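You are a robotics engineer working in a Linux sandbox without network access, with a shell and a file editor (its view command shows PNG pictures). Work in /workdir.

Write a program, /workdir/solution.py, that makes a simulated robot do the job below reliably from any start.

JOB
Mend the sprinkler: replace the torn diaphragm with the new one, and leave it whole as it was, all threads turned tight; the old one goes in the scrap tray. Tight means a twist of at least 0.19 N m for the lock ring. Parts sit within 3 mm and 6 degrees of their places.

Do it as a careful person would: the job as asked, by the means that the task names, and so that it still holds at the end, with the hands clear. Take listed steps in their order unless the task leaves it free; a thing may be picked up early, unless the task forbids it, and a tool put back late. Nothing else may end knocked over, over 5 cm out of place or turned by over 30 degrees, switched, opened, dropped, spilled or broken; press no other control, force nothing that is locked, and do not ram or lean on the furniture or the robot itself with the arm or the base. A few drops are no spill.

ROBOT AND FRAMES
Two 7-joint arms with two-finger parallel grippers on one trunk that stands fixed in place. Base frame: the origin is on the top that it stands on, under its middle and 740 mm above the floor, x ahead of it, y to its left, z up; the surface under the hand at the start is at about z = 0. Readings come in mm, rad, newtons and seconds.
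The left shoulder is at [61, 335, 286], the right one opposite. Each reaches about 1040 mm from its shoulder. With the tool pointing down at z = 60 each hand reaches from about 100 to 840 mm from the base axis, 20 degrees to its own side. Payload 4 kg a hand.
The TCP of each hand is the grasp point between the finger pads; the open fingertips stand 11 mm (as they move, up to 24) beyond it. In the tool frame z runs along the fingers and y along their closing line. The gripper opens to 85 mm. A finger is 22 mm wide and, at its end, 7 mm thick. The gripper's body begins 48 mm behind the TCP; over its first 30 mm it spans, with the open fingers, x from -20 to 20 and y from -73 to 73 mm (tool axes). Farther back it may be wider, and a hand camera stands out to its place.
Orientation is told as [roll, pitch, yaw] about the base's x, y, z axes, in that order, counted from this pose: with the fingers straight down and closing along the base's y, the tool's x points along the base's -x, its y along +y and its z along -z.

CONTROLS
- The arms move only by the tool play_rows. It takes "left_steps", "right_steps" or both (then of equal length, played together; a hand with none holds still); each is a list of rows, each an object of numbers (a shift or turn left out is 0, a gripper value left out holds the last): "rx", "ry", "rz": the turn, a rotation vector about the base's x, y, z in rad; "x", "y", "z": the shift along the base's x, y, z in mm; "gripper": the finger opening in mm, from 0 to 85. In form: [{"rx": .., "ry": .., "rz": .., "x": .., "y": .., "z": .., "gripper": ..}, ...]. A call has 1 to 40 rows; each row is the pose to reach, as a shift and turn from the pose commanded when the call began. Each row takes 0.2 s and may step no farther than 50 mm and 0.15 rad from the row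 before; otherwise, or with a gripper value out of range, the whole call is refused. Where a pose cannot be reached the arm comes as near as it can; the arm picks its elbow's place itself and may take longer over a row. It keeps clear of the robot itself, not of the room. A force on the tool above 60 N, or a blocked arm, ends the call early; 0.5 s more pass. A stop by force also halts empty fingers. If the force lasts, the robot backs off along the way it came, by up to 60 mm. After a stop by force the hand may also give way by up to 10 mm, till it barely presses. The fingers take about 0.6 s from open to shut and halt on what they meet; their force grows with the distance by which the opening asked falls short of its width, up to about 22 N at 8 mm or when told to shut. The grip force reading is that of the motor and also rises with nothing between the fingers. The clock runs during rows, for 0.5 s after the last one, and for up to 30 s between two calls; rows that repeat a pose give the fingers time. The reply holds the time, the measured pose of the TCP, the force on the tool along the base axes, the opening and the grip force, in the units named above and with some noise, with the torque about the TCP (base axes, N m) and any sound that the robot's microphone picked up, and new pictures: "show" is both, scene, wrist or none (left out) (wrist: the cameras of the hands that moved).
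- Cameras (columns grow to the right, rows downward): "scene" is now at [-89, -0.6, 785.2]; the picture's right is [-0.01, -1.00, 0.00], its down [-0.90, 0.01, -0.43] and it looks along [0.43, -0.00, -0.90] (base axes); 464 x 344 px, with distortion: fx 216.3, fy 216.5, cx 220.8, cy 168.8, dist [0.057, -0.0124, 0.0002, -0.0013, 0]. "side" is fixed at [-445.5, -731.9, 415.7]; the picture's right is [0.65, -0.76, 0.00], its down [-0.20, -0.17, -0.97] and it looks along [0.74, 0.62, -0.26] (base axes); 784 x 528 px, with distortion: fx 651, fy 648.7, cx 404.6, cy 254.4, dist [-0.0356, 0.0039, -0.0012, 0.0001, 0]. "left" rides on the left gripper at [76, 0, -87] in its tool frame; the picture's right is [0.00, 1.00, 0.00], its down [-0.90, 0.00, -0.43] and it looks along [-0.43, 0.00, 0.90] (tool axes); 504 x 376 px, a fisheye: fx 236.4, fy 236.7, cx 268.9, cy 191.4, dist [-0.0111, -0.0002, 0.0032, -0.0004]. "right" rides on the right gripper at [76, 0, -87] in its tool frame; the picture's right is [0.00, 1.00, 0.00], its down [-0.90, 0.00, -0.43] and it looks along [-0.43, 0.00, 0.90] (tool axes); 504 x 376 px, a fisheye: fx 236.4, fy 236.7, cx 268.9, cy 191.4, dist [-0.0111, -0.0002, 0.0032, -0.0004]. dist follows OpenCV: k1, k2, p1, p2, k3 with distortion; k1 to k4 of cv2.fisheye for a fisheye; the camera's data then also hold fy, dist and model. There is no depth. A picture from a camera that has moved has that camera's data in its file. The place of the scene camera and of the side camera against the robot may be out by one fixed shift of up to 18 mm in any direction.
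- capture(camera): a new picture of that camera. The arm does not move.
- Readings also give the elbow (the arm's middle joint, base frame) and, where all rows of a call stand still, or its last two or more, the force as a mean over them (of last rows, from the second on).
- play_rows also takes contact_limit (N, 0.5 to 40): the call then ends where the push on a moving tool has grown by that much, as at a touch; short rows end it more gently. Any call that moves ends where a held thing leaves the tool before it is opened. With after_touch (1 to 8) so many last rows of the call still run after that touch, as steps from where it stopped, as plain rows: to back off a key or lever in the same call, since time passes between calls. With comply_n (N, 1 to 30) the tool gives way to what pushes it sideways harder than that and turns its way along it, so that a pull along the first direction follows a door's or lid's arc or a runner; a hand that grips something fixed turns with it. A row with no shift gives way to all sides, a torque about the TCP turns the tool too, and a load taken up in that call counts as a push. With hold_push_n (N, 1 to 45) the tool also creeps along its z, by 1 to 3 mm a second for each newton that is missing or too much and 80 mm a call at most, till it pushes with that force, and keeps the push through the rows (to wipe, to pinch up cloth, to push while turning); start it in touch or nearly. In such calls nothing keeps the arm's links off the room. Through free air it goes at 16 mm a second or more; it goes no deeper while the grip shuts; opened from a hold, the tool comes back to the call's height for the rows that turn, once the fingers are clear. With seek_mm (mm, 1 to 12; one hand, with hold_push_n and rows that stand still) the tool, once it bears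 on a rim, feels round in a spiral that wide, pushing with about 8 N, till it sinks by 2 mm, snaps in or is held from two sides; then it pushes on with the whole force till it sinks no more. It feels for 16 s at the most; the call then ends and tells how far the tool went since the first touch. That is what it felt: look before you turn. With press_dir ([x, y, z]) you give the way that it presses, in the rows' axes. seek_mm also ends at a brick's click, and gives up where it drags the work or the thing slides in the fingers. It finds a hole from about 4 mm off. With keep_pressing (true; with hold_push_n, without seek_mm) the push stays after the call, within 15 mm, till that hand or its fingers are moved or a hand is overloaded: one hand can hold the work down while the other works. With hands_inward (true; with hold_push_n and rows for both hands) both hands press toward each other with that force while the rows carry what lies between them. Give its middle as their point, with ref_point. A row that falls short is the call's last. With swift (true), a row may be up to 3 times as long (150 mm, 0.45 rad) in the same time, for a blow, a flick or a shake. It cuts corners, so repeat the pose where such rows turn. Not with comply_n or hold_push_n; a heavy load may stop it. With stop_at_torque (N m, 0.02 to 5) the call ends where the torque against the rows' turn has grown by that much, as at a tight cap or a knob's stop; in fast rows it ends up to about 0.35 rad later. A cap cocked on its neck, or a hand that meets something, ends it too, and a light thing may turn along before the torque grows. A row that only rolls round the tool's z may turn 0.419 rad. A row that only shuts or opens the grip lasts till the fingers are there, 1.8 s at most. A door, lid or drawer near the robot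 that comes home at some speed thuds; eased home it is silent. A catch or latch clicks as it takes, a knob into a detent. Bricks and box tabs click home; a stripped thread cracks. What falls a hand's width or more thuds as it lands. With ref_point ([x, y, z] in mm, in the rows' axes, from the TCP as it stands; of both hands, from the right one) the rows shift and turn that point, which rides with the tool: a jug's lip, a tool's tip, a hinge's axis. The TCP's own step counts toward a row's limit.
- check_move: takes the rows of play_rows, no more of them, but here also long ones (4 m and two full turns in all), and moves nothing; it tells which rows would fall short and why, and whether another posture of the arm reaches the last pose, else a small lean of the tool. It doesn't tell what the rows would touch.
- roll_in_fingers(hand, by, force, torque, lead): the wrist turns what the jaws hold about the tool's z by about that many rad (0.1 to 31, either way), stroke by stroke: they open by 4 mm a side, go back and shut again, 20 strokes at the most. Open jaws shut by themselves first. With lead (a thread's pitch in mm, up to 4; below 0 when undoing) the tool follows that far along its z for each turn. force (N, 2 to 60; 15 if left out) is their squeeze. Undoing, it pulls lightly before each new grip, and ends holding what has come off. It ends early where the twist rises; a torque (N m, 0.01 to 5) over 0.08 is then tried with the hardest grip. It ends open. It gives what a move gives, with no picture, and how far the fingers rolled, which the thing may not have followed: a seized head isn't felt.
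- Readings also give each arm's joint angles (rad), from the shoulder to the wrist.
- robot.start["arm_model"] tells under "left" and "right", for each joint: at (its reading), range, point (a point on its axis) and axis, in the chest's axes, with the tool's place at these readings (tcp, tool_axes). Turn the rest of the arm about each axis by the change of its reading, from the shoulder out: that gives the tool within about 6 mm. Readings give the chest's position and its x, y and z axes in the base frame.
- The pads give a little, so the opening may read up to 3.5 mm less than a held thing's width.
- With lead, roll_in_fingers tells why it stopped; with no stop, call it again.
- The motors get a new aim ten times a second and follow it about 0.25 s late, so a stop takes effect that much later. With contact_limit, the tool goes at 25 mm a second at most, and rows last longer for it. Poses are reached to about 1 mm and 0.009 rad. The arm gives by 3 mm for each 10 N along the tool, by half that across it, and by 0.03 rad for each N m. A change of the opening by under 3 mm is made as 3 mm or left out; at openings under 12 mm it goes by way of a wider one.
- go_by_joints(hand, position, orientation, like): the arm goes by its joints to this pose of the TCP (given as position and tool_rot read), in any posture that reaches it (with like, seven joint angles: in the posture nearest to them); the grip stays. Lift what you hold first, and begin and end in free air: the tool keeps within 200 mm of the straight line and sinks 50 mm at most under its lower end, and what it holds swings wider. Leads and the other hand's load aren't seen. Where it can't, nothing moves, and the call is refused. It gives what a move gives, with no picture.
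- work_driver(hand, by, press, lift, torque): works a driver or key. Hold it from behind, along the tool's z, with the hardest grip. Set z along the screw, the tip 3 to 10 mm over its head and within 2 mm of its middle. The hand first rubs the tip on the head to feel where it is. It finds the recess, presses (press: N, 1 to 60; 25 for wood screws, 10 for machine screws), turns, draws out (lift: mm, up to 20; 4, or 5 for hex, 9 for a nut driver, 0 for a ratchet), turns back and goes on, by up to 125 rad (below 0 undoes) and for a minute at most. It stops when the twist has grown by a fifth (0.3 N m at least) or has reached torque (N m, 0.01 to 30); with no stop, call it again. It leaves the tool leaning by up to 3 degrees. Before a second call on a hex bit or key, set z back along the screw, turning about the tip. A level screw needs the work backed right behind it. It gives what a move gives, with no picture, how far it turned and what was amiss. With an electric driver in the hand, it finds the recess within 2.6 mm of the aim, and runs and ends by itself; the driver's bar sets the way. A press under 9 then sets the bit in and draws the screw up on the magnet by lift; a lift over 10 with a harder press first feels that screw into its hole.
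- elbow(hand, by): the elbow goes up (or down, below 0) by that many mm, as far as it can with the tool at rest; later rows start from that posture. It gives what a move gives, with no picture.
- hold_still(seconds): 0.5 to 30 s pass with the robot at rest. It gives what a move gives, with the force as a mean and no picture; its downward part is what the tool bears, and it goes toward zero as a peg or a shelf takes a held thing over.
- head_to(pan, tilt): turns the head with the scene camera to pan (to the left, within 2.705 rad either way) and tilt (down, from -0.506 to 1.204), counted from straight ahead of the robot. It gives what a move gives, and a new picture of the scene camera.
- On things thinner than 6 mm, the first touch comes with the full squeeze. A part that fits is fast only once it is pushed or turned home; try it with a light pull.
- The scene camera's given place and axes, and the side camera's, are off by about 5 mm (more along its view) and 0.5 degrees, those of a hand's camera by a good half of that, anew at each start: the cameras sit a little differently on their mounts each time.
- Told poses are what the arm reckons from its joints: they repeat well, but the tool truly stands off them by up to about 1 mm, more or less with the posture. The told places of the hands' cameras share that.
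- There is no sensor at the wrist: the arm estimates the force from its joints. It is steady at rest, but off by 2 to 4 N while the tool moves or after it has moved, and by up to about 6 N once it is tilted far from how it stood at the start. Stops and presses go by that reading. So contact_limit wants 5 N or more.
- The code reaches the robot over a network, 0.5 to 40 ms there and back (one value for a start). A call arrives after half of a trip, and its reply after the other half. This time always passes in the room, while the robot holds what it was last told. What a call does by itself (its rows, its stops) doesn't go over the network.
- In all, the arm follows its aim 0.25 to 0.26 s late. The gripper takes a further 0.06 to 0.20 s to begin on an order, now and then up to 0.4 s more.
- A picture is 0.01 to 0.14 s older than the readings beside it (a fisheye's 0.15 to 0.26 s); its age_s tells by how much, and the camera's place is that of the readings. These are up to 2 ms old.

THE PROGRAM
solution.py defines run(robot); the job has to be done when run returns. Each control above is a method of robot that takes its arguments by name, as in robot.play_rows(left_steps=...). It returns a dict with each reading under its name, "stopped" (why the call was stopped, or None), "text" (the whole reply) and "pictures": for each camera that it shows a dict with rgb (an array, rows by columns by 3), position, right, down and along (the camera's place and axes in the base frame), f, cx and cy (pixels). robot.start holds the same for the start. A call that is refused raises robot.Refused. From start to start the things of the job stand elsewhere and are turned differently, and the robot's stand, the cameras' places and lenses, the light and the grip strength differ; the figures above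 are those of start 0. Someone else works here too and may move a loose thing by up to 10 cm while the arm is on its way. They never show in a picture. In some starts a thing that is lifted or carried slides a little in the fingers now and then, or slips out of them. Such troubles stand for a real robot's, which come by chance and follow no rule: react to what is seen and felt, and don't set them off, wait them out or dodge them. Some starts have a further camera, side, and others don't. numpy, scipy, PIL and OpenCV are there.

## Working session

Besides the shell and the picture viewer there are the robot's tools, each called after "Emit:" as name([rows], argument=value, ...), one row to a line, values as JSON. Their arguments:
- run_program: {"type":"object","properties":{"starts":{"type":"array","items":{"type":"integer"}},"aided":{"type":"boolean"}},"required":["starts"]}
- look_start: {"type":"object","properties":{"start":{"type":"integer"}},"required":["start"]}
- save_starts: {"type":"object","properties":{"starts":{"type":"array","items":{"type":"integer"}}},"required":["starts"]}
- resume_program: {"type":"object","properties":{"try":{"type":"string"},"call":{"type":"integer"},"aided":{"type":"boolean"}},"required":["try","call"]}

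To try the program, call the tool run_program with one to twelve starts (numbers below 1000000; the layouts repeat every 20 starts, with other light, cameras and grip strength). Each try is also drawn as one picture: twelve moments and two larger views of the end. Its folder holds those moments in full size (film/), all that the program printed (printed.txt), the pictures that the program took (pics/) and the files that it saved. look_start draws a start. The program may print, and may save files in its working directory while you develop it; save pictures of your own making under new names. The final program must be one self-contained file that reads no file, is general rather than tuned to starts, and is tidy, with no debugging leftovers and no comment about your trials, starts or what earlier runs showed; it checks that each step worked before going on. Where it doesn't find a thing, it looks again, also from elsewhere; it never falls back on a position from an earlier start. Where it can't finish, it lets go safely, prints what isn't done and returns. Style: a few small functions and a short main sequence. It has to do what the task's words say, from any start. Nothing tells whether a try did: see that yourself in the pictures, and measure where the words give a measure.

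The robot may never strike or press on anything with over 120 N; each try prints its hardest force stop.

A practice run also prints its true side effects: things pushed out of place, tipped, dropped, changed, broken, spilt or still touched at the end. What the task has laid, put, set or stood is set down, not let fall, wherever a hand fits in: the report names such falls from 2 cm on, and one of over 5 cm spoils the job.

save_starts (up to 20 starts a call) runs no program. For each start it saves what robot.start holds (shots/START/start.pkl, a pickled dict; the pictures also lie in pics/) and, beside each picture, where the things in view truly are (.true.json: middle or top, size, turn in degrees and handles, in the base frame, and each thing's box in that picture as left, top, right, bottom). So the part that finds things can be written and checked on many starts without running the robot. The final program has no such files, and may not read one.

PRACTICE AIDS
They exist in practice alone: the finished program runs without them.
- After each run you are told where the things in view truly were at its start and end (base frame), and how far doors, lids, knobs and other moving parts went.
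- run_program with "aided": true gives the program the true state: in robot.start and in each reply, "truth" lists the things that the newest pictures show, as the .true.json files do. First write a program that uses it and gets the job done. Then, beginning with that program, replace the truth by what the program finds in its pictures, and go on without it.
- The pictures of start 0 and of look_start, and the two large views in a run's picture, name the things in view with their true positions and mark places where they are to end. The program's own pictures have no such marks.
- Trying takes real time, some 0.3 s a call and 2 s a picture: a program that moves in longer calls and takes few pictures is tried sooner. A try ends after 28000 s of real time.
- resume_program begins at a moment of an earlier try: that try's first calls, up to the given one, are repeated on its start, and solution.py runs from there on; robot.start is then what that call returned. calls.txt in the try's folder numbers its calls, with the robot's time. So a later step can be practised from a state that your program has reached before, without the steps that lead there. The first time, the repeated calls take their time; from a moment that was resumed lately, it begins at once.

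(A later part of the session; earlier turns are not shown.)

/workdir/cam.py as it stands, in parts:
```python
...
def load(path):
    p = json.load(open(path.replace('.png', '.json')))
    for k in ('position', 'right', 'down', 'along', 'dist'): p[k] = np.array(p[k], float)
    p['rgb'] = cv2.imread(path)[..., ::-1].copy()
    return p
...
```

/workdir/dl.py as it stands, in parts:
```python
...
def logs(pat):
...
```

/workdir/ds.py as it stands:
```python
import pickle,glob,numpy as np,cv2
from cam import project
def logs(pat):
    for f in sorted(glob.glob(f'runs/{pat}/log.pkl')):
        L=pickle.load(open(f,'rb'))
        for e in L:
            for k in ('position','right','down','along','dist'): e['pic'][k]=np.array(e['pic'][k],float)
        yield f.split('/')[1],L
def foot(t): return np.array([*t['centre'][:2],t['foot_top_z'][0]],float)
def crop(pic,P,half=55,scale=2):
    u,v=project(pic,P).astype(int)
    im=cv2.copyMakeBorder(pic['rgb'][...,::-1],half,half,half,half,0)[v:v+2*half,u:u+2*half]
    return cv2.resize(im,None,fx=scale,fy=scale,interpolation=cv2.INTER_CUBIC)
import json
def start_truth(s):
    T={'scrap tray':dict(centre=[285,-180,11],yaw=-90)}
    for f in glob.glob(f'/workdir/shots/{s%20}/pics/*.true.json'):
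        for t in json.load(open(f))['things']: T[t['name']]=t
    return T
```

```bash
cd /workdir && grep -v "= best\|door\|swing" runs/022_start38/trace.txt | cut -c1-190 | sed -n '/bring  new/,/screw_down/p' | grep -v "= sight\|sight left\|let_go"; echo; grep -v "= best\|door\|swing" runs/022_start39/trace.txt | cut -c1-190 | sed -n '/bring  torn/,/bring  spring/p' | grep -v "= sight\|sight left\|let_go"
```

```text
 345.5 bring  new diaphragm valve
 345.5   take  new diaphragm (left,right)
 347.4     VIA [ 234.87 -230.93  165.      2.92    0.     -0.  ] [ 160.  -160.   165.    -0.8    0.     0. ] [  -5.28 -206.27  165.     -0.8     0.      0.  ]
 359.4     POSTURE 0.73 [ 1.16  0.97 -1.16  1.35  0.88  1.39  1.63] [ 1.45  0.71 -0.43  1.36  0.31  1.14  2.02] left
 362.4       PIC 12 #226 left dia[-5, -208, 0] spr[0, -139, 0] bon[460, -180, 0] rin[360, -220, 0] tra[235, -230, 0]
 362.4       = fit 0.87 [  -5.84 -208.19    0.  ]
 365.5     . #228 [10]   [  -5.9 -208.3   29.5] yaw -0.797 w 36.5 F [ 0.3  0.2 -0.3] Tz 0.11
 373.7   = take (left,0.00)
 373.7   lower  left new diaphragm [109.77 -29.97  58.  ]
 374.4     VIA [  -5.84 -208.19  165.     -0.5     0.      0.  ] [ 80.  -80.  165.   -0.5   0.    0. ] [109.77 -29.97 165.     2.91   0.     0.  ]
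 385.1     POSTURE 0.82 [ 1.77  0.33  0.43  2.   -0.18  0.84 -1.01] [ 1.13  0.35 -0.39  1.98  0.18  0.85 -1.38] left
 390.6     . #242 [6]  STOP the force on the tool  [110.2 -30.3  90.4] yaw 2.909 w 12.5 F [-0.1 -0.7  0.8] Tz 0.11
 390.6   = lower 2.90
 390.6   lay_aside  left new diaphragm (left) 0.00
 390.6     lower  left new diaphragm [600.  20.   0.] 0.00
 392.1     !! lower Blocked no way through for the left arm
 392.1     lower  left new diaphragm [420. 380.   0.] 0.00
 399.2     !! lower Blocked no way through for the left arm
 399.2     lower  left new diaphragm [540. 300.   0.] 0.00
 407.0     !! lower Blocked no way through for the left arm
 407.0     lower  left new diaphragm [640. 100.   0.] 0.00
 414.4     !! lower Blocked no way through for the left arm
 414.4     lower  left new diaphragm [380. 460.   0.] 0.00
 421.9     !! lower Blocked no way through for the left arm
 421.9     lower  left new diaphragm [560. -80.   0.] 0.00
 428.6       VIA [110.22 -30.23 165.     2.91   0.     0.  ] [ 320.   -280.    165.      2.91    0.      0.  ] [560.  -80.  165.    2.9   0.    0. ]
 442.0       . #254 [6]  STOP the force on the tool  [560.1 -80.2  32.4] yaw 2.909 w 12.5 F [ 0.  -1.5  1. ] Tz -0.04
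 442.0     = lower 2.90
 445.3         PIC 13 #258 left dia[560, -80, 0] bon[460, -180, 0] rin[360, -220, 0] tra[235, -230, 0]
 445.3         = fit 0.78 [558.66 -79.98   0.  ]
 445.3   take  new diaphragm (left,right)
 454.9       PIC 14 #265 left dia[560, -80, 0] bon[460, -180, 0] rin[360, -220, 0] tra[235, -230, 0]
 454.9       = fit 0.84 [558.9  -80.01   0.  ]
 458.0     . #267 [10]   [559.3 -79.1  29.1] yaw 1.401 w 36.0 F [ 0.8 -1.   0. ] Tz 0.16
 468.8   = take (left,0.00)
 468.8   lower  left new diaphragm [109.77 -29.97  58.  ]
 469.6     VIA [558.9  -80.01 165.     2.9    0.     0.  ] [ 320.   -280.    165.      2.91    0.      0.  ] [109.77 -29.97 165.     2.91   0.     0.  ]
 483.2     . #280 [6]  STOP the force on the tool  [110.2 -30.1  86.3] yaw 2.911 w 12.5 F [ 1.3 -1.4  1.1] Tz 0.09
 483.2   = lower -1.20
 486.3       PIC 15 #284 left dia[110, -30, 58] spr[0, -139, 0] bon[460, -180, 0] rin[360, -220, 0] torn[235, -230, 4] tra[235, -230, 0]
 486.3       = fit 0.68 [108.74 -29.99  58.  ]
 486.3 bring  spring valve
 486.3   take  spring (left,right)
 494.0     POSTURE 0.59 [ 1.12  0.76 -1.    1.6   0.68  1.17  0.62] [ 1.43  0.57 -0.41  1.62  0.26  1.01  0.98] left
 497.1       PIC 16 #291 left dia[110, -30, 58] spr[0, -139, 0] bon[460, -180, 0] rin[360, -220, 0] torn[235, -230, 4] tra[235, -230, 0]
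 497.1       = fit 0.56 [  -3.02 -139.2     0.  ]
 500.2     . #293 [10]   [  -3.1 -139.4   27. ] yaw 0.242 w 38.1 F [ 1.2 -0.6  1. ] Tz 0.03
 509.5   = take (left,0.00)
 509.5   lower  left spring [109.77 -29.97  73.  ]
 515.4     POSTURE 0.82 [ 1.77  0.33  0.43  2.   -0.18  0.85 -1.  ] [ 1.12  0.35 -0.39  1.98  0.17  0.85 -1.38] left
 520.7     . #305 [6]  STOP the force on the tool  [109.8 -30.2  97.5] yaw 2.909 w 13.6 F [ 1.3 -0.8  0.5] Tz 0.08
 520.7   = lower -2.50
 523.7       PIC 17 #309 left dia[110, -30, 58] spr[109, -30, 73] bon[460, -180, 0] rin[360, -220, 0] torn[235, -230, 4] tra[235, -230, 0]
 523.7       = fit 0.62 [108.8  -29.69  73.  ]
 523.7 bring  bonnet valve
 523.7   take  bonnet (left,right)
 524.6     VIA [109.9  -30.36 165.     2.91  -0.    -0.  ] [ 280.  -240.   165.     2.2    0.     0. ] [ 459.89 -180.34  165.      1.49    0.      0.  ]
 535.7       PIC 18 #317 left dia[110, -30, 58] spr[109, -30, 73] bon[460, -180, 0] rin[360, -220, 0] torn[235, -230, 4] tra[235, -230, 0]
 535.7       = fit 0.87 [ 459.37 -181.01    0.  ]
 539.0     . #319 [10]   [ 459.3 -180.6   34.9] yaw 1.485 w 60.8 F [ 1.2 -1.8  0.1] Tz 0.12
 548.2   = take (left,0.00)
 548.2   lower  left bonnet [109.77 -29.97  61.  ]
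 548.9     VIA [ 459.37 -181.01  165.      2.99    0.      0.  ] [ 320.   -280.    165.      2.95    0.      0.  ] [109.77 -29.97 165.     2.91   0.     0.  ]
 560.8     . #332 [6]  STOP the force on the tool  [109.5 -29.7  96. ] yaw 2.904 w 34.7 F [ 1.4 -1.1  0.4] Tz -0.02
 560.8   = lower 0.00
 563.9       PIC 19 #336 left dia[110, -30, 58] bon[110, -30, 61] rin[360, -220, 0] torn[235, -230, 4] tra[235, -230, 0]
 563.9       = fit 0.76 [109.16 -29.56  61.  ]
 563.9 lock 
 563.9   bring  lock ring valve
 563.9     take  lock ring (left,right)
 564.7       VIA [109.4  -29.82 165.     2.9    0.    -0.  ] [ 200.   -160.    165.      1.47    0.      0.  ] [ 360.57 -220.34  165.      1.47    0.      0.  ]
 575.5         PIC 20 #344 left dia[110, -30, 58] bon[110, -30, 61] rin[360, -220, 0] torn[235, -230, 4] tra[235, -230, 0]
 575.5         = fit 0.84 [ 359.63 -220.85    0.  ]
 578.6       . #346 [10]   [ 359.9 -220.7   21.4] yaw 1.473 w 84.0 F [ 0.7 -1.3  0.8] Tz 0.04
 588.9     = take (left,0.00)
 588.9     lower  left lock ring [109.77 -29.97  58.  ]
 589.7       VIA [ 359.63 -220.85  165.      2.97    0.      0.  ] [ 240.   -200.    165.      2.94    0.      0.  ] [109.77 -29.97 165.     2.91   0.     0.  ]
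 599.3       . #359 [6]  STOP the force on the tool  [110.2 -31.   95. ] yaw 2.911 w 60.0 F [ 1.3 -1.   0. ] Tz 0.13
 599.3     = lower 15.00
 599.3     lay_aside  left lock ring (left) 0.00
 599.3       lower  left lock ring [ 360. -220.    0.] 0.00
 601.2         VIA [110.1  -30.83 165.     2.91   0.     0.  ] [ 240.   -200.    165.      2.94    0.      0.  ] [ 360.   -220.    165.      2.97    0.      0.  ]
 611.5         . #366 [6]  STOP the force on the tool  [ 359.6 -220.4   21.7] yaw 2.967 w 60.0 F [ 1.3 -0.7  1.5] Tz 0.08
 611.5       = lower -0.30
 615.5           PIC 21 #370 left dia[110, -30, 58] bon[110, -31, 61] rin[360, -220, 0] torn[235, -230, 4] tra[235, -230, 0]
 615.5           = fit 0.86 [ 359.75 -219.57    0.  ]
 615.5     take  lock ring (left,right)
 623.7         PIC 22 #377 left dia[110, -30, 58] bon[110, -31, 61] rin[360, -220, 0] torn[235, -230, 4] tra[235, -230, 0]
 623.7         = fit 0.85 [ 358.61 -220.01    0.  ]
 627.6       . #379 [10]   [ 358.7 -220.    21.8] yaw 1.466 w 84.0 F [ 1.5 -1.2  0.9] Tz 0.15
 637.6     = take (left,0.00)
 637.6     lower  left lock ring [109.77 -29.97  58.  ]
 638.4       VIA [ 358.61 -220.01  165.      2.97    0.      0.  ] [ 240.   -200.    165.      2.94    0.      0.  ] [109.77 -29.97 165.     2.91   0.     0.  ]
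 648.8       . #392 [6]  STOP the force on the tool  [109.3 -29.9  80.7] yaw 2.913 w 60.0 F [ 0.3 -0.6  1. ] Tz 0.0
 648.8     = lower 0.70
 650.1       . #393 72.0   [109.5 -30.8  80.6] yaw 2.913 w 72.0 F [-0.3 -0.2  0.3] Tz 0.06
 652.2         PIC 23 #396 left dia[110, -30, 58] bon[110, -31, 61] rin[110, -30, 58] torn[235, -230, 4] tra[235, -230, 0]
 652.2         = fit 0.66 [109.41 -30.78  58.  ]
 652.2   screw_down 

 232.6 bring  torn diaphragm scrap tray
 232.6   take  torn diaphragm (left,right)
 240.7     . #134 [10]   [210.2  69.7  87.4] yaw 1.791 w 23.5 F [ 1.  -0.2 -0.1] Tz 0.16
 245.0   = take (left,0.00)
 245.0   tray_floor  left torn diaphragm
 250.8     PIC 10 #143 left dia[134, -149, 0] spr[341, -20, 0] bon[320, 40, 0] rin[201, -240, 0] torn[338, -128, 61] tra[335, -130, 0]
 250.8   = tray_floor [ 334.44 -129.43    4.  ]
 250.8   lower  left torn diaphragm [ 334.44 -129.43    4.  ]
 258.4     . #149 [6]  STOP the force on the tool  [ 334.8 -129.6   39.3] yaw 2.407 w 12.4 F [ 1.8  0.  -0.4] Tz 0.12
 258.4   = lower 5.80
 261.4       PIC 11 #153 left dia[134, -149, 0] spr[341, -20, 0] bon[320, 40, 0] rin[201, -240, 0] torn[335, -129, 4] tra[335, -131, 0]
 261.4       = fit 0.66 [ 333.88 -128.59    4.  ]
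 261.4 bring  new diaphragm valve
 261.4   take  new diaphragm (left,right)
 268.3       PIC 12 #160 left dia[182, -129, 0] spr[341, -20, 0] bon[320, 40, 0] rin[201, -240, 0] torn[335, -129, 4] tra[335, -131, 0]
 268.3       = fit 0.14 [ 153.4  -138.48    0.  ]
 268.3     !! sight Lost 
 268.3   !! take Lost 
 268.3   hunt  new diaphragm
 273.3     PIC 13 #166 left dia[182, -129, 0] spr[341, -20, 0] bon[320, 40, 0] rin[201, -240, 0] torn[335, -129, 4] tra[335, -131, 0]
 273.3   take  new diaphragm (left,right)
 279.4       PIC 14 #173 left dia[182, -129, 0] bon[320, 40, 0] rin[201, -240, 0] torn[335, -129, 4] tra[335, -131, 0]
 279.4       = fit 0.88 [ 181.96 -128.45    0.  ]
 282.6     . #175 [10]   [ 182.  -128.3   29.1] yaw 1.529 w 36.3 F [ 1.3  0.2 -0.9] Tz 0.22
 290.2   = take (left,0.00)
 290.2   lower  left new diaphragm [209.99  70.31  58.  ]
 298.4     . #187 [6]  STOP the force on the tool  [210.1  70.4  90.7] yaw 1.796 w 12.4 F [ 1.8 -0.4 -0.6] Tz 0.14
 298.4   = lower 3.20
 298.4   lay_aside  left new diaphragm (left) 0.00
 298.4     lower  left new diaphragm [120. -80.   0.] 0.00
 309.0       . #193 [6]  STOP the force on the tool  [120.6 -80.9  31. ] yaw 2.915 w 12.4 F [ 1.4  0.  -1.4] Tz 0.19
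 309.0     = lower 1.50
 312.9         PIC 15 #197 left dia[122, -81, 0] spr[341, -20, 0] bon[320, 40, 0] rin[201, -240, 0] torn[335, -129, 4] tra[335, -131, 0]
 312.9         = fit 0.86 [120.73 -81.05   0.  ]
 312.9   take  new diaphragm (left,right)
 320.8       PIC 16 #204 left dia[122, -81, 0] spr[341, -20, 0] bon[320, 40, 0] rin[201, -240, 0] torn[335, -129, 4] tra[335, -131, 0]
 320.8       = fit 0.86 [121.99 -80.65   0.  ]
 323.8     . #206 [10]   [122.  -80.6  29. ] yaw 1.569 w 36.3 F [ 1.5 -0.1 -1. ] Tz 0.2
 332.5   = take (left,0.00)
 332.5   lower  left new diaphragm [209.99  70.31  58.  ]
 342.2     . #218 [6]  STOP the force on the tool  [209.8  70.2  86.8] yaw 1.794 w 12.4 F [0.4 0.5 0.3] Tz 0.24
 342.2   = lower -0.70
 345.3       PIC 17 #222 left dia[210, 70, 58] spr[341, -20, 0] bon[320, 40, 0] rin[201, -240, 0] torn[335, -129, 4] tra[335, -131, 0]
 345.3       = fit 0.64 [209.89  71.39  58.  ]
 345.3 bring  spring valve
```

```bash
cd /workdir && grep -n -B3 -A4 "left th" runs/018_start18/printed.txt runs/018_start2/printed.txt | cut -c1-230; grep -n -i "lost\|hunt" -A1 runs/020_start4/trace.txt runs/019*/trace.txt runs/020_start4/printed.txt runs/019*/printed.txt| cut -c1-230 | head -40
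```

```text
runs/018_start18/printed.txt-162-stroke 2.4 False [110.5 -30.1  99. ] [-0.8 -2.   3.4] [ 0.19 -0.18  0.01]
runs/018_start18/printed.txt-163-   NOTE play 438.5 [110.2 -29.8  97.8] ['stops so far: 1, the hardest at 60 N']
runs/018_start18/printed.txt-164-   NOTE play 440.4 [109.5 -30.2  97.3] ['stops so far: 1, the hardest at 60 N']
runs/018_start18/printed.txt:165:   NOTE play 441.4 [109.8 -30.   97.7] ['stops so far: 1, the hardest at 60 N', 'stopped in row 2 (left hand): the held thing left the tool; the commanded pose is now the measured one']
runs/018_start18/printed.txt-166-   NOTE play 443.4 [110.  -30.2  97.5] ['stops so far: 1, the hardest at 60 N']
runs/018_start18/printed.txt-167-stroke 3.3 False [110.  -30.2  97.5] [ 0.5 -1.5  0.3] [0.26 0.18 0.1 ]
runs/018_start18/printed.txt-168-   NOTE play 444.9 [109.6 -30.3  97.5] ['stops so far: 1, the hardest at 60 N']
runs/018_start18/printed.txt-169-   NOTE play 446.8 [109.4 -30.2  97.3] ['stops so far: 1, the hardest at 60 N']
runs/018_start18/printed.txt:170:   NOTE play 448.7 [110.1 -29.8  99.4] ['stops so far: 1, the hardest at 60 N', 'stopped in row 2 (left hand): the held thing left the tool; the commanded pose is now the measured one']
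runs/018_start18/printed.txt-171-   NOTE play 450.6 [109.7 -30.   99.1] ['stops so far: 1, the hardest at 60 N']
runs/018_start18/printed.txt-172-stroke 4.2 False [109.7 -30.   99.1] [ 0.2 -0.9  2.9] [-0.22  0.03  0.02]
runs/018_start18/printed.txt-173-   NOTE play 452.3 [110.  -29.6  98.5] ['stops so far: 1, the hardest at 60 N']
runs/018_start18/printed.txt-174-   NOTE play 454.2 [110.2 -30.1  97.8] ['stops so far: 1, the hardest at 60 N']
--
runs/018_start18/printed.txt-198-   NOTE play 491.7 [110.1 -29.8  96.1] ['stops so far: 1, the hardest at 60 N']
runs/018_start18/printed.txt-199-   NOTE play 493.6 [110.  -29.5  96.1] ['stops so far: 1, the hardest at 60 N']
runs/018_start18/printed.txt-200-   NOTE play 495.4 [108.5 -23.6  97.5] ['stops so far: 1, the hardest at 60 N']
runs/018_start18/printed.txt:201:   NOTE play 497.1 [109.6 -29.4  96. ] ['stops so far: 1, the hardest at 60 N', 'stopped in row 7 (left hand): the held thing left the tool; the commanded pose is now the measured one']
runs/018_start18/printed.txt-202-stroke 9.53 True [109.6 -29.4  96. ] [-0.6 -0.1  2.5] [-0.08  0.04  0.08]
runs/018_start18/printed.txt-203-   NOTE play 497.8 [109.5 -29.5  95.8] ['stops so far: 1, the hardest at 60 N']
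runs/018_start18/printed.txt-204-  creep 2.36 0.08   NOTE play 498.5 [109.5 -29.5  95.8] ['stops so far: 1, the hardest at 60 N']
runs/018_start18/printed.txt-205-  creep 2.335 0.05   NOTE play 499.2 [109.6 -29.5  95.8] ['stops so far: 1, the hardest at 60 N']
--
runs/018_start18/printed.txt-207-  creep 2.301 0.09   NOTE play 501.4 [109.7 -29.4  95.7] ['stops so far: 1, the hardest at 60 N']
runs/018_start18/printed.txt-208-   NOTE play 503.3 [109.8 -29.1  96.1] ['stops so far: 1, the hardest at 60 N']
runs/018_start18/printed.txt-209-   NOTE play 505.1 [107.4 -23.2  97.9] ['stops so far: 1, the hardest at 60 N']
runs/018_start18/printed.txt:210:   NOTE play 507.0 [109.7 -29.2  95.9] ['stops so far: 1, the hardest at 60 N', 'stopped in row 7 (left hand): the held thing left the tool; the commanded pose is now the measured one']
runs/018_start18/printed.txt-211-stroke 10.51 True [109.7 -29.2  95.9] [-0.1 -2.4  0.3] [0.14 0.02 0.06]
runs/018_start18/printed.txt-212-   NOTE play 508.5 [109.9 -29.2  95.9] ['stops so far: 1, the hardest at 60 N']
runs/018_start18/printed.txt-213-   NOTE play 510.4 [109.9 -29.3  96.1] ['stops so far: 1, the hardest at 60 N']
runs/018_start18/printed.txt-214-   NOTE play 512.2 [107.6 -23.2  97.3] ['stops so far: 1, the hardest at 60 N']
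--
runs/018_start18/printed.txt-222-   NOTE play 523.3 [108.7 -30.9  96.1] ['stops so far: 1, the hardest at 60 N']
runs/018_start18/printed.txt-223-   NOTE play 525.3 [109.4 -29.9  94.8] ['stops so far: 1, the hardest at 60 N']
runs/018_start18/printed.txt-224-   NOTE play 527.1 [107.4 -22.7  96.9] ['stops so far: 1, the hardest at 60 N']
runs/018_start18/printed.txt:225:   NOTE play 528.8 [109.8 -29.3  94.5] ['stops so far: 1, the hardest at 60 N', 'stopped in row 7 (left hand): the held thing left the tool; the commanded pose is now the measured one']
runs/018_start18/printed.txt-226-stroke 13.18 True [109.8 -29.3  94.5] [-0.7 -2.   2.1] [ 0.16  0.06 -0.06]
runs/018_start18/printed.txt-227-   NOTE play 529.5 [109.7 -29.2  94.7] ['stops so far: 1, the hardest at 60 N']
runs/018_start18/printed.txt-228-  creep 2.329 -0.08   NOTE play 530.2 [109.7 -29.2  94.7] ['stops so far: 1, the hardest at 60 N']
runs/018_start18/printed.txt-229-  creep 2.304 -0.03   NOTE play 531.5 [109.7 -29.1  94.6] ['stops so far: 1, the hardest at 60 N']
runs/018_start18/printed.txt-230-   NOTE play 533.4 [109.6 -29.7  94.5] ['stops so far: 1, the hardest at 60 N']
runs/018_start18/printed.txt-231-   NOTE play 535.2 [108.5 -23.8  95.7] ['stops so far: 1, the hardest at 60 N']
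runs/018_start18/printed.txt:232:   NOTE play 537.1 [109.3 -29.6  94.8] ['stops so far: 1, the hardest at 60 N', 'stopped in row 7 (left hand): the held thing left the tool; the commanded pose is now the measured one']
runs/018_start18/printed.txt-233-stroke 14.12 True [109.3 -29.6  94.8] [-1.9  0.   2. ] [-0.14 -0.12  0.  ]
runs/018_start18/printed.txt-234-   NOTE play 538.6 [109.7 -29.4  95. ] ['stops so far: 1, the hardest at 60 N']
runs/018_start18/printed.txt-235-   NOTE play 540.5 [109.2 -29.5  95.1] ['stops so far: 1, the hardest at 60 N']
runs/018_start18/printed.txt-236-   NOTE play 542.4 [108.  -24.   96.1] ['stops so far: 1, the hardest at 60 N']
runs/018_start18/printed.txt:237:   NOTE play 544.2 [108.7 -30.   94. ] ['stops so far: 1, the hardest at 60 N', 'stopped in row 7 (left hand): the held thing left the tool; the commanded pose is now the measured one']
runs/018_start18/printed.txt-238-stroke 15.03 True [108.7 -30.   94. ] [ 1.3 -1.2  3.9] [-0.02  0.09  0.  ]
runs/018_start18/printed.txt-239-   NOTE play 545.7 [108.7 -29.7  94.2] ['stops so far: 1, the hardest at 60 N']
runs/018_start18/printed.txt-240-   NOTE play 547.6 [108.7 -29.7  94.2] ['stops so far: 1, the hardest at 60 N']
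runs/018_start18/printed.txt-241-   NOTE play 549.5 [107.7 -23.7  95.6] ['stops so far: 1, the hardest at 60 N']
--
runs/018_start2/printed.txt-72- 44 hover    valve bonnet   foot [292. 146.   0.] rel [  -0.1    0.2 -165.2] tilt 0 yaw 4.0 w 55.4 t 296.3
runs/018_start2/printed.txt-73- 45 look     valve bonnet   foot [292. 146.   0.] rel [  1.    0.  -88.3] tilt 0 yaw 4.0 w 55.4 t 297.3
runs/018_start2/printed.txt-74- 46 gripped  valve bonnet   foot [292. 146.   0.] rel [  0.4   0.2 -34.4] tilt 0 yaw 4.0 w 35.3 t 302.2
runs/018_start2/printed.txt:75:   NOTE play 304.7 [291.3 146.2 165. ] ['stopped in row 3 (left hand): the held thing left the tool; the commanded pose is now the measured one']
runs/018_start2/printed.txt-76- 47 lifted   valve bonnet   foot [243. 119.   0.] rel [ -48.3  -27.2 -165. ] tilt 0 yaw 25.0 w 0.0 t 304.7
runs/018_start2/printed.txt-77-LOST
runs/018_start2/printed.txt-78- 48 lost     valve bonnet   foot [243. 119.   0.] rel [ -48.4  -27.  -164.9] tilt 0 yaw 25.0 w 0.0 t 305.7
runs/018_start2/printed.txt-79-take valve bonnet left [243.   119.    35.     3.19   0.  ] clear 20.39575354561981
runs/020_start4/trace.txt:183: 331.0     !! lower Lost 
runs/020_start4/trace.txt:184: 331.0   !! lay_aside Lost 
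runs/020_start4/trace.txt:185: 331.0   hunt  new diaphragm
runs/020_start4/trace.txt-186- 335.7     PIC 15 #210 left dia[166, -68, 0] spr[379, 201, 0] bon[379, 20, 0] rin[379, 120, 0] torn[341, -120, 4] tra[342, -119, 0]
--
runs/020_start4/trace.txt:227: 390.7   !! take Lost 
runs/020_start4/trace.txt:228: 390.7   hunt  new diaphragm
runs/020_start4/trace.txt-229- 392.1     . #252  [  0.    0.  135.5   0. ]  [141.5 -81.4 165.9] yaw 0.564 w 0.0 F [-0.8  2.7 -1.6] Tz -0.13
--
runs/019_start1/trace.txt:103: 260.5     !! sight Lost 
runs/019_start1/trace.txt:104: 260.5   !! let_go Lost 
runs/019_start1/trace.txt:105: 260.5   hunt  torn diaphragm
runs/019_start1/trace.txt-106- 266.7     PIC 12 #162 left dia[171, -133, 0] spr[380, 39, 0] bon[400, 219, 0] rin[401, 119, 0] torn[385, -80, 4] tra[385, -80, 0]
--
runs/019_start1/trace.txt:120: 344.4   !! hunt Unfinished the torn diaphragm is nowhere to be seen
runs/019_start1/trace.txt-121- 344.4 !! bring Unfinished the torn diaphragm is nowhere to be seen
--
runs/019_start2/trace.txt:62: 189.1       !! sight Lost 
runs/019_start2/trace.txt:63: 189.1     !! let_go Lost 
runs/019_start2/trace.txt:64: 189.1   !! lay_aside Lost 
runs/019_start2/trace.txt:65: 189.1   hunt  lock ring
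runs/019_start2/trace.txt-66- 193.8     PIC 8 #99 left dia[45, -194, 0] bon[159, 21, 61] rin[281, 21, 0] torn[160, 20, 58] tra[285, -180, 0]
--
runs/019_start2/trace.txt:108: 277.2     !! sight Lost 
runs/019_start2/trace.txt:109: 277.2   !! let_go Lost 
runs/019_start2/trace.txt:110: 277.2   hunt  torn diaphragm
runs/019_start2/trace.txt-111- 283.6     PIC 13 #168 left dia[45, -194, 0] spr[179, -220, 0] bon[280, -59, 0] rin[281, 21, 0] torn[287, -181, 4] tra[285, -180, 0]
--
runs/019_start2/trace.txt:127: 378.9   !! hunt Unfinished the torn diaphragm is nowhere to be seen
runs/019_start2/trace.txt-128- 378.9 !! bring Unfinished the torn diaphragm is nowhere to be seen
--
runs/019_start9/trace.txt:103: 269.2     !! sight Lost 
runs/019_start9/trace.txt:104: 269.2   !! let_go Lost 
runs/019_start9/trace.txt:105: 269.2   hunt  torn diaphragm
runs/019_start9/trace.txt-106- 275.2     PIC 12 #162 left dia[130, -79, 0] bon[419, 180, 0] rin[201, 0, 0] torn[435, -131, 4] tra[435, -130, 0]
--
runs/019_start9/trace.txt:125: 390.1   !! hunt Unfinished the torn diaphragm is nowhere to be seen
runs/019_start9/trace.txt-126- 390.1 !! bring Unfinished the torn diaphragm is nowhere to be seen
```

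```bash
cd /workdir && cat dl.py; ls runs/022_start35/pics | tail -8; python3 - <<'E'
from dl import *
import cv2
for n,L in logs('022_start35'):
    for i in (33,34):
        e=L[i]; print(e['truth']['diaphragm'])
    im=np.hstack([L[i]['pic']['rgb'] for i in (33,34)])
    cv2.imwrite('v/tip35.png',cv2.resize(im[...,::-1],None,fx=1.5,fy=1.5))
E
```

```text
import pickle,glob,numpy as np,cv2
from ds import foot,crop,start_truth
def logs(pat):
    for f in sorted(glob.glob(f'/workdir/runs/{pat}/log2.pkl')):
        L=pickle.load(open(f,'rb'))
        for e in L:
            e['pic']['rgb']=cv2.imdecode(e['pic']['rgb'],1)
            for k in ('position','right','down','along','dist'): e['pic'][k]=np.array(e['pic'][k],float)
            if e['squint'] is not None and e['side']!='scene':
                y=e['pose'][3]; e['pic']['position']=e['pic']['position']-np.array([[np.cos(y),-np.sin(y),0],[np.sin(y),np.cos(y),0],[0,0,1]])@e['squint']-e.get('drift',0)
        yield f.split('/')[3],L
382_right.json
382_right.png
389_right.json
389_right.png
401_left.json
401_left.png
409_left.json
409_left.png
{'name': 'diaphragm', 'centre': [159.0, -342.0, 10.0], 'size': [44.0, 44.0, 22.0], 'yaw': -134.0, 'tilt': 136, 'foot_top_z': [-19.0, 38.0]}
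{'name': 'diaphragm', 'centre': [159.0, -342.0, 10.0], 'size': [44.0, 44.0, 22.0], 'yaw': -134.0, 'tilt': 136, 'foot_top_z': [-19.0, 38.0]}
```

View /workdir/v/tip35.png

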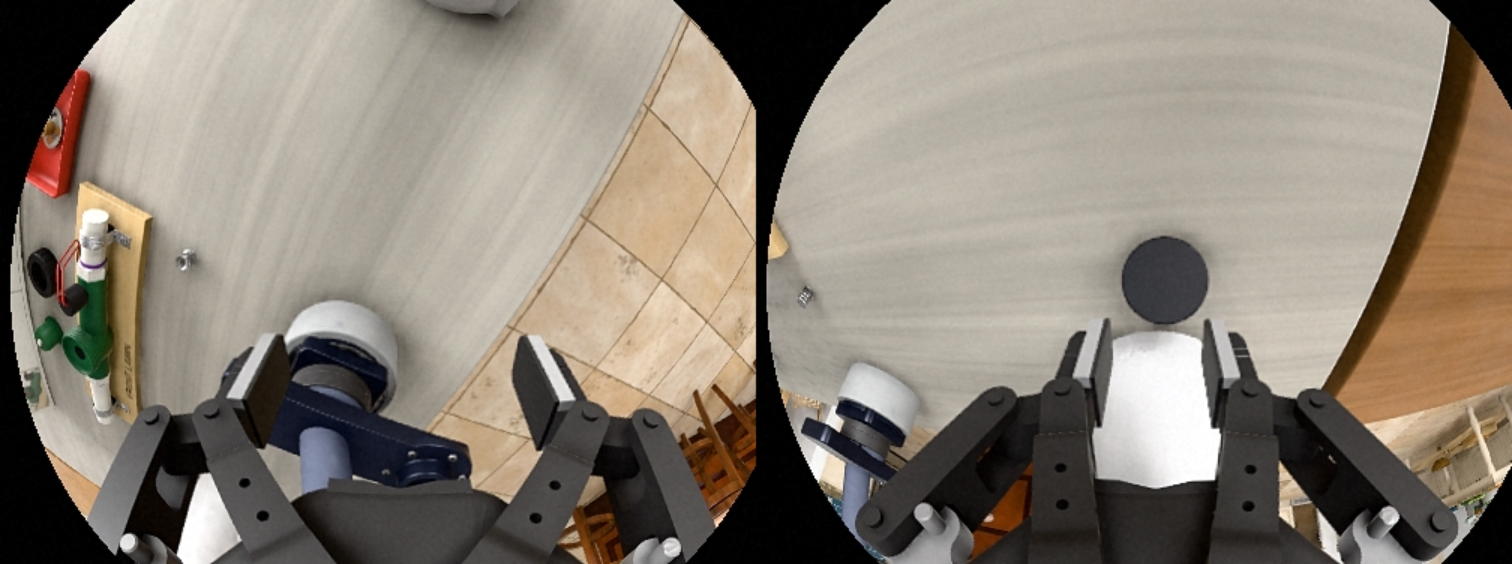

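```bash
cd /workdir && sed -n 168,187p runs/020_start4/trace.txt | cut -c1-200; echo; grep -v "= best\|door\|swing" runs/022_start20/trace.txt | cut -c1-190 | sed -n '/bring  spring valve/,/bring  bonnet/p' | grep -v "= sight\|sight left\|let_go"; python3 - <<'E'
import pickle,numpy as np
s=pickle.load(open('shots/0/start.pkl','rb'))
np.set_printoptions(precision=2,suppress=True)
for k,v in s['arm_model']['left'].items(): print(k,np.array(v).tolist())
E
```

```text
 306.6     . #188 [10] [  0.   0. -40.   0.]  [140.1 -82.2  29.5] yaw 0.564 w 35.6 F [ 0.   3.3 -1.1] Tz -0.06
 308.0     . #189 0.0 [0 0 0 0]  [140.  -82.2  29.3] yaw 0.562 w 12.7 F [-0.1  3.2 -0.9] Tz -0.05
 309.3     . #190 36.0 [0 0 0 0]  [140.  -82.2  29.3] yaw 0.562 w 36.8 F [ 0.   3.1 -0.8] Tz -0.07
 312.0     . #191  [0.  0.  0.  1.5]  [139.9 -82.6  29.4] yaw 2.061 w 36.4 F [ 0.8  3.2 -1.9] Tz -0.04
 313.3     . #192 0.0 [0 0 0 0]  [140.  -82.6  29.3] yaw 2.061 w 12.3 F [ 0.8  3.1 -1.9] Tz -0.04
 314.6     . #193  [ 0.  0. 25.  0.]  [140.7 -81.8  54.6] yaw 2.061 w 12.3 F [ 0.4  2.1 -1.1] Tz -0.09
 315.8     . #194  [  0.    0.  110.5   0. ]  [140.2 -81.8 165.8] yaw 2.061 w 12.3 F [ 1.1  2.9 -2.3] Tz -0.07
 315.8   = take (left,0.00)
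 315.8   lower  left new diaphragm [260.76 119.01  58.  ]
 320.9     POSTURE 0.64
 325.6     . #200 [6] [  0.   0. -41.   0.] STOP the force on the tool  [260.8 119.5  90.5] yaw 2.030 w 12.3 F [ 0.9  2.3 -0.1] Tz 0.01
 325.6   = lower 3.00
 325.6   lay_aside  left new diaphragm (left) 0.00
 325.6     lower  left new diaphragm [140. -80.   0.] 0.00
 326.8       . #201  [ 0.07  0.2  74.5   0.  ]  [260.4 118.9 165.5] yaw 2.030 w 12.3 F [ 1.4  2.9 -1.5] Tz -0.02
 331.0     !! lower Lost 
 331.0   !! lay_aside Lost 
 331.0   hunt  new diaphragm
 335.7     PIC 15 #210 left dia[166, -68, 0] spr[379, 201, 0] bon[379, 20, 0] rin[379, 120, 0] torn[341, -120, 4] tra[342, -119, 0]
 335.7   take  new diaphragm (left,right)

 304.5 bring  spring valve
 304.5   take  spring (left,right)
 312.9       PIC 14 #190 left dia[160, 20, 58] spr[199, -221, 0] bon[40, -120, 0] rin[420, -160, 0] torn[285, -181, 4] tra[285, -180, 0]
 312.9       = fit 0.62 [ 198.17 -219.67    0.  ]
 315.8     . #192 [10]   [ 198.  -220.    26.5] yaw -0.587 w 38.0 F [-1.6  1.   1.1] Tz 0.05
 323.6   = take (left,0.00)
 323.6   lower  left spring [160.27  19.91  73.  ]
 333.1     . #204 [6]  STOP the force on the tool  [160.7  18.9 105. ] yaw 0.979 w 14.0 F [-1.7 -1.2 -0.2] Tz -0.02
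 333.1   = lower 5.00
 333.1   lay_aside  left spring (left) 0.00
 333.1     lower  left spring [ 200. -220.    0.] 0.00
 340.2       POSTURE 0.49 [ 1.38  0.73  0.12  1.26 -0.08  1.16 -1.14] [ 1.13  0.76 -0.37  1.24  0.28  1.19 -1.39] left
 345.8       . #210 [6]  STOP the force on the tool  [ 200.1 -219.9   26.7] yaw 3.021 w 14.0 F [-0.6  0.   0.9] Tz 0.0
 345.8     = lower -0.30
 349.1         PIC 15 #214 left dia[160, 21, 58] spr[198, -220, 0] bon[40, -120, 0] rin[420, -160, 0] torn[285, -181, 4] tra[285, -180, 0]
 349.1         = fit 0.74 [ 199.89 -220.64    0.  ]
 349.1   take  spring (left,right)
 356.1       PIC 16 #221 left dia[160, 21, 58] spr[198, -220, 0] bon[40, -120, 0] rin[420, -160, 0] torn[285, -181, 4] tra[285, -180, 0]
 356.1       = fit 0.77 [ 200.43 -218.76    0.  ]
 359.2     . #223 [10]   [ 200.6 -218.4   26.2] yaw -2.665 w 37.5 F [-0.5  1.1  1.6] Tz -0.07
 367.4   = take (left,0.00)
 367.4   lower  left spring [160.27  19.91  73.  ]
 374.7     POSTURE 0.86 [ 0.36  0.56 -1.25  2.07  0.65  0.99  0.19] [ 0.93  0.27 -0.4   2.09  0.15  0.81  0.74] left
 380.2     . #235 [6]  STOP the force on the tool  [160.1  19.7  97.2] yaw 0.981 w 14.0 F [-2.5  0.6  1.9] Tz -0.06
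 380.2   = lower -2.80
 383.3       PIC 17 #239 left dia[160, 20, 58] spr[161, 21, 73] bon[40, -120, 0] rin[420, -160, 0] torn[285, -181, 4] tra[285, -180, 0]
 383.3       = fit 0.55 [160.85  20.62  73.  ]
 383.3 bring  bonnet valve
at [0.17645, 0.61907, -0.54681, 1.18647, 0.30997, 1.41476, 2.45533]
range [[-3.05433, 3.05433], [-2.19911, 2.19911], [-3.05433, 3.05433], [0.03491, 2.53073], [-3.05433, 3.05433], [-2.04204, 2.04204], [-3.05433, 3.05433]]
point [[60.0, 330.0, -128.3], [60.9, 335.3, 0.0], [182.2, 320.1, 171.4], [298.8, 293.8, 344.6], [454.5, 158.5, 314.4], [535.4, 92.0, 298.1], [535.5, 91.7, 130.6]]
axis [[0.0, 0.0, -1.0], [0.1755, 0.9845, 0.0], [0.5713, -0.1018, 0.8144], [0.5668, 0.7666, -0.3017], [0.7645, -0.6259, -0.1541], [0.6335, 0.7738, -0.0003], [0.0009, -0.0011, -1.0]]
slides [False, False, False, False, False, False, False]
tcp [535.6, 91.6, -11.4]
tool_axes [[-1.0, -0.0001, -0.0009], [-0.0001, 1.0, -0.0011], [0.0009, -0.0011, -1.0]]
```

```bash
cd /workdir && grep -n "bring\|PIC\|END\|= sight" runs/022_start30/trace.txt | cut -c1-170 | sed -n 1,45p; grep -n "search" runs/022_start30/trace.txt | cut -c1-150; python3 - <<'E'
from dl import *
for n,L in logs('022_start30'):
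    for k,t in L[12]['truth'].items(): print(t)
    print(L[12]['squint'],L[12]['drift'])
E
```

```text
2:  20.8   PIC 0 #7 scene dia[200, -131, 0] bon[260, 70, 61] rin[260, 70, 50]
10:  42.5   PIC 1 #14 left dia[200, -131, 0] bon[260, 70, 61] rin[260, 70, 50] tra[385, -130, 0]
12:  48.4   PIC 2 #17 left dia[200, -131, 0] bon[260, 70, 61] rin[260, 70, 50] tra[385, -130, 0]
14:  52.1   PIC 3 #20 left dia[200, -131, 0] bon[260, 70, 61] rin[260, 70, 50] tra[385, -130, 0]
17:  58.1   PIC 4 #26 left dia[200, -131, 0] bon[260, 70, 61] rin[260, 70, 50] tra[385, -130, 0]
19:  64.1   PIC 5 #29 left dia[200, -131, 0] bon[260, 70, 61] rin[260, 70, 50] tra[385, -130, 0]
21:  67.8   PIC 6 #32 left dia[200, -131, 0] bon[260, 70, 61] rin[260, 70, 50] tra[385, -130, 0]
44: 157.8 bring  lock ring
55: 182.9         PIC 7 #90 left dia[200, -131, 0] bon[260, 70, 61] rin[401, 60, 0] tra[385, -130, 0]
57: 182.9       = sight [400.78  58.91   0.  ]
58: 182.9 bring  bonnet
68: 205.3         PIC 8 #109 left dia[200, -131, 0] spr[260, 70, 73] bon[380, 161, 0] rin[401, 60, 0] torn[260, 70, 58] tra[385, -130, 0]
70: 205.3       = sight [379.49 160.45   0.  ]
71: 205.3 bring  spring
82: 228.7         PIC 9 #128 left dia[200, -131, 0] spr[161, -20, 0] bon[380, 161, 0] rin[401, 60, 0] torn[260, 70, 58] tra[385, -130, 0]
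84: 228.7       = sight [161.91 -20.8    0.  ]
85: 228.7 bring  torn diaphragm scrap tray
91: 245.9     PIC 10 #143 left dia[200, -131, 0] bon[380, 161, 0] rin[401, 60, 0] torn[388, -129, 61] tra[385, -130, 0]
99: 257.1       PIC 11 #153 left dia[200, -131, 0] bon[380, 161, 0] rin[401, 60, 0] torn[384, -130, 4] tra[385, -131, 0]
101: 257.1     = sight [ 382.93 -129.31    4.  ]
102: 257.1 bring  new diaphragm valve
106: 265.0       PIC 12 #160 left dia[200, -131, 0] spr[161, -20, 0] bon[380, 161, 0] rin[401, 60, 0] torn[384, -130, 4] tra[385, -131, 0]
108: 265.0     = sight [ 199.93 -130.24    0.  ]
116: 289.2       PIC 13 #178 left dia[260, 71, 58] spr[161, -20, 0] bon[380, 161, 0] rin[401, 60, 0] torn[384, -130, 4] tra[385, -131, 0]
118: 289.2     = sight [259.27  71.57  58.  ]
119: 289.2 bring  spring valve
123: 296.1       PIC 14 #185 left dia[260, 71, 58] spr[161, -20, 0] bon[380, 161, 0] rin[401, 60, 0] torn[384, -130, 4] tra[385, -131, 0]
125: 296.1     = sight [161.62 -20.55   0.  ]
134: 319.3       PIC 15 #203 left dia[260, 70, 58] spr[260, 70, 73] bon[380, 161, 0] rin[401, 60, 0] torn[384, -130, 4] tra[385, -131, 0]
136: 319.3     = sight [260.17  69.72  73.  ]
137: 319.3 bring  bonnet valve
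141: 328.3       PIC 16 #210 left dia[260, 70, 58] bon[380, 161, 0] rin[401, 60, 0] torn[384, -130, 4] tra[385, -131, 0]
143: 328.3     = sight [379.21 160.23   0.  ]
152: 353.9       PIC 17 #228 left dia[260, 70, 58] bon[260, 70, 61] rin[401, 60, 0] torn[384, -130, 4] tra[385, -131, 0]
154: 353.9     = sight [259.57  70.    61.  ]
156: 353.9   bring  lock ring valve
160: 363.3         PIC 18 #235 left dia[260, 70, 58] bon[260, 70, 61] rin[401, 60, 0] torn[384, -130, 4] tra[385, -131, 0]
162: 363.3       = sight [400.18  59.18   0.  ]
172: 390.7         PIC 19 #253 left dia[260, 70, 58] bon[260, 70, 61] rin[260, 70, 58] torn[384, -130, 4] tra[385, -131, 0]
174: 390.7       = sight [260.1   69.29  58.  ]
204: 474.6   PIC 20 #291 left dia[260, 70, 58] bon[260, 70, 61] rin[260, 70, 50] torn[384, -130, 4] tra[385, -131, 0]
208: 484.5 END cpu 13 valve [259.82  69.97   0.  ] squint [array([-4.84, -3.26,  0.  ]), array([0., 0., 0.])] left
3:  20.8   = search (0.73,[265.57  80.21   0.  ],4.71)
4:  20.8   = search (0.73,[ 394.   -117.71    0.  ],1.59)
5:  20.8   = search (0.70,[583.14 220.     0.  ],4.76)
6:  20.8   = search (0.85,[ 206.93 -120.53    0.  ],-0.08)
{'name': 'diaphragm', 'centre': [200.0, -131.0, 11.0], 'size': [44.0, 44.0, 22.0], 'yaw': -171.0, 'tilt': 0, 'foot_top_z': [0.0, 22.0]}
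{'name': 'valve spring', 'centre': [161.0, -20.0, 8.0], 'size': [14.0, 14.0, 16.0], 'yaw': -60.0, 'tilt': 0, 'foot_top_z': [0.0, 16.0]}
{'name': 'valve bonnet', 'centre': [380.0, 161.0, 19.0], 'size': [44.0, 44.0, 37.0], 'yaw': -91.0, 'tilt': 0, 'foot_top_z': [0.0, 37.0]}
{'name': 'lock ring', 'centre': [401.0, 60.0, 10.0], 'size': [60.0, 60.0, 20.0], 'yaw': -140.0, 'tilt': 0, 'foot_top_z': [0.0, 20.0]}
{'name': 'torn diaphragm', 'centre': [384.0, -130.0, 15.0], 'size': [44.0, 44.0, 22.0], 'yaw': -58.0, 'tilt': 0, 'foot_top_z': [4.0, 26.0]}
{'name': 'valve scrap', 'top': [385.0, -131.0, 4.0], 'size': [124.0, 94.0], 'yaw': -90.0}
{'name': 'scrap tray', 'centre': [385.0, -131.0, 11.0], 'size': [130.0, 100.0, 22.0], 'yaw': -90.0, 'tilt': 0, 'foot_top_z': [0.0, 22.0]}
[-4.8350621  -3.26209418  0.        ] [-1.01756879 -0.54735519  0.        ]
```

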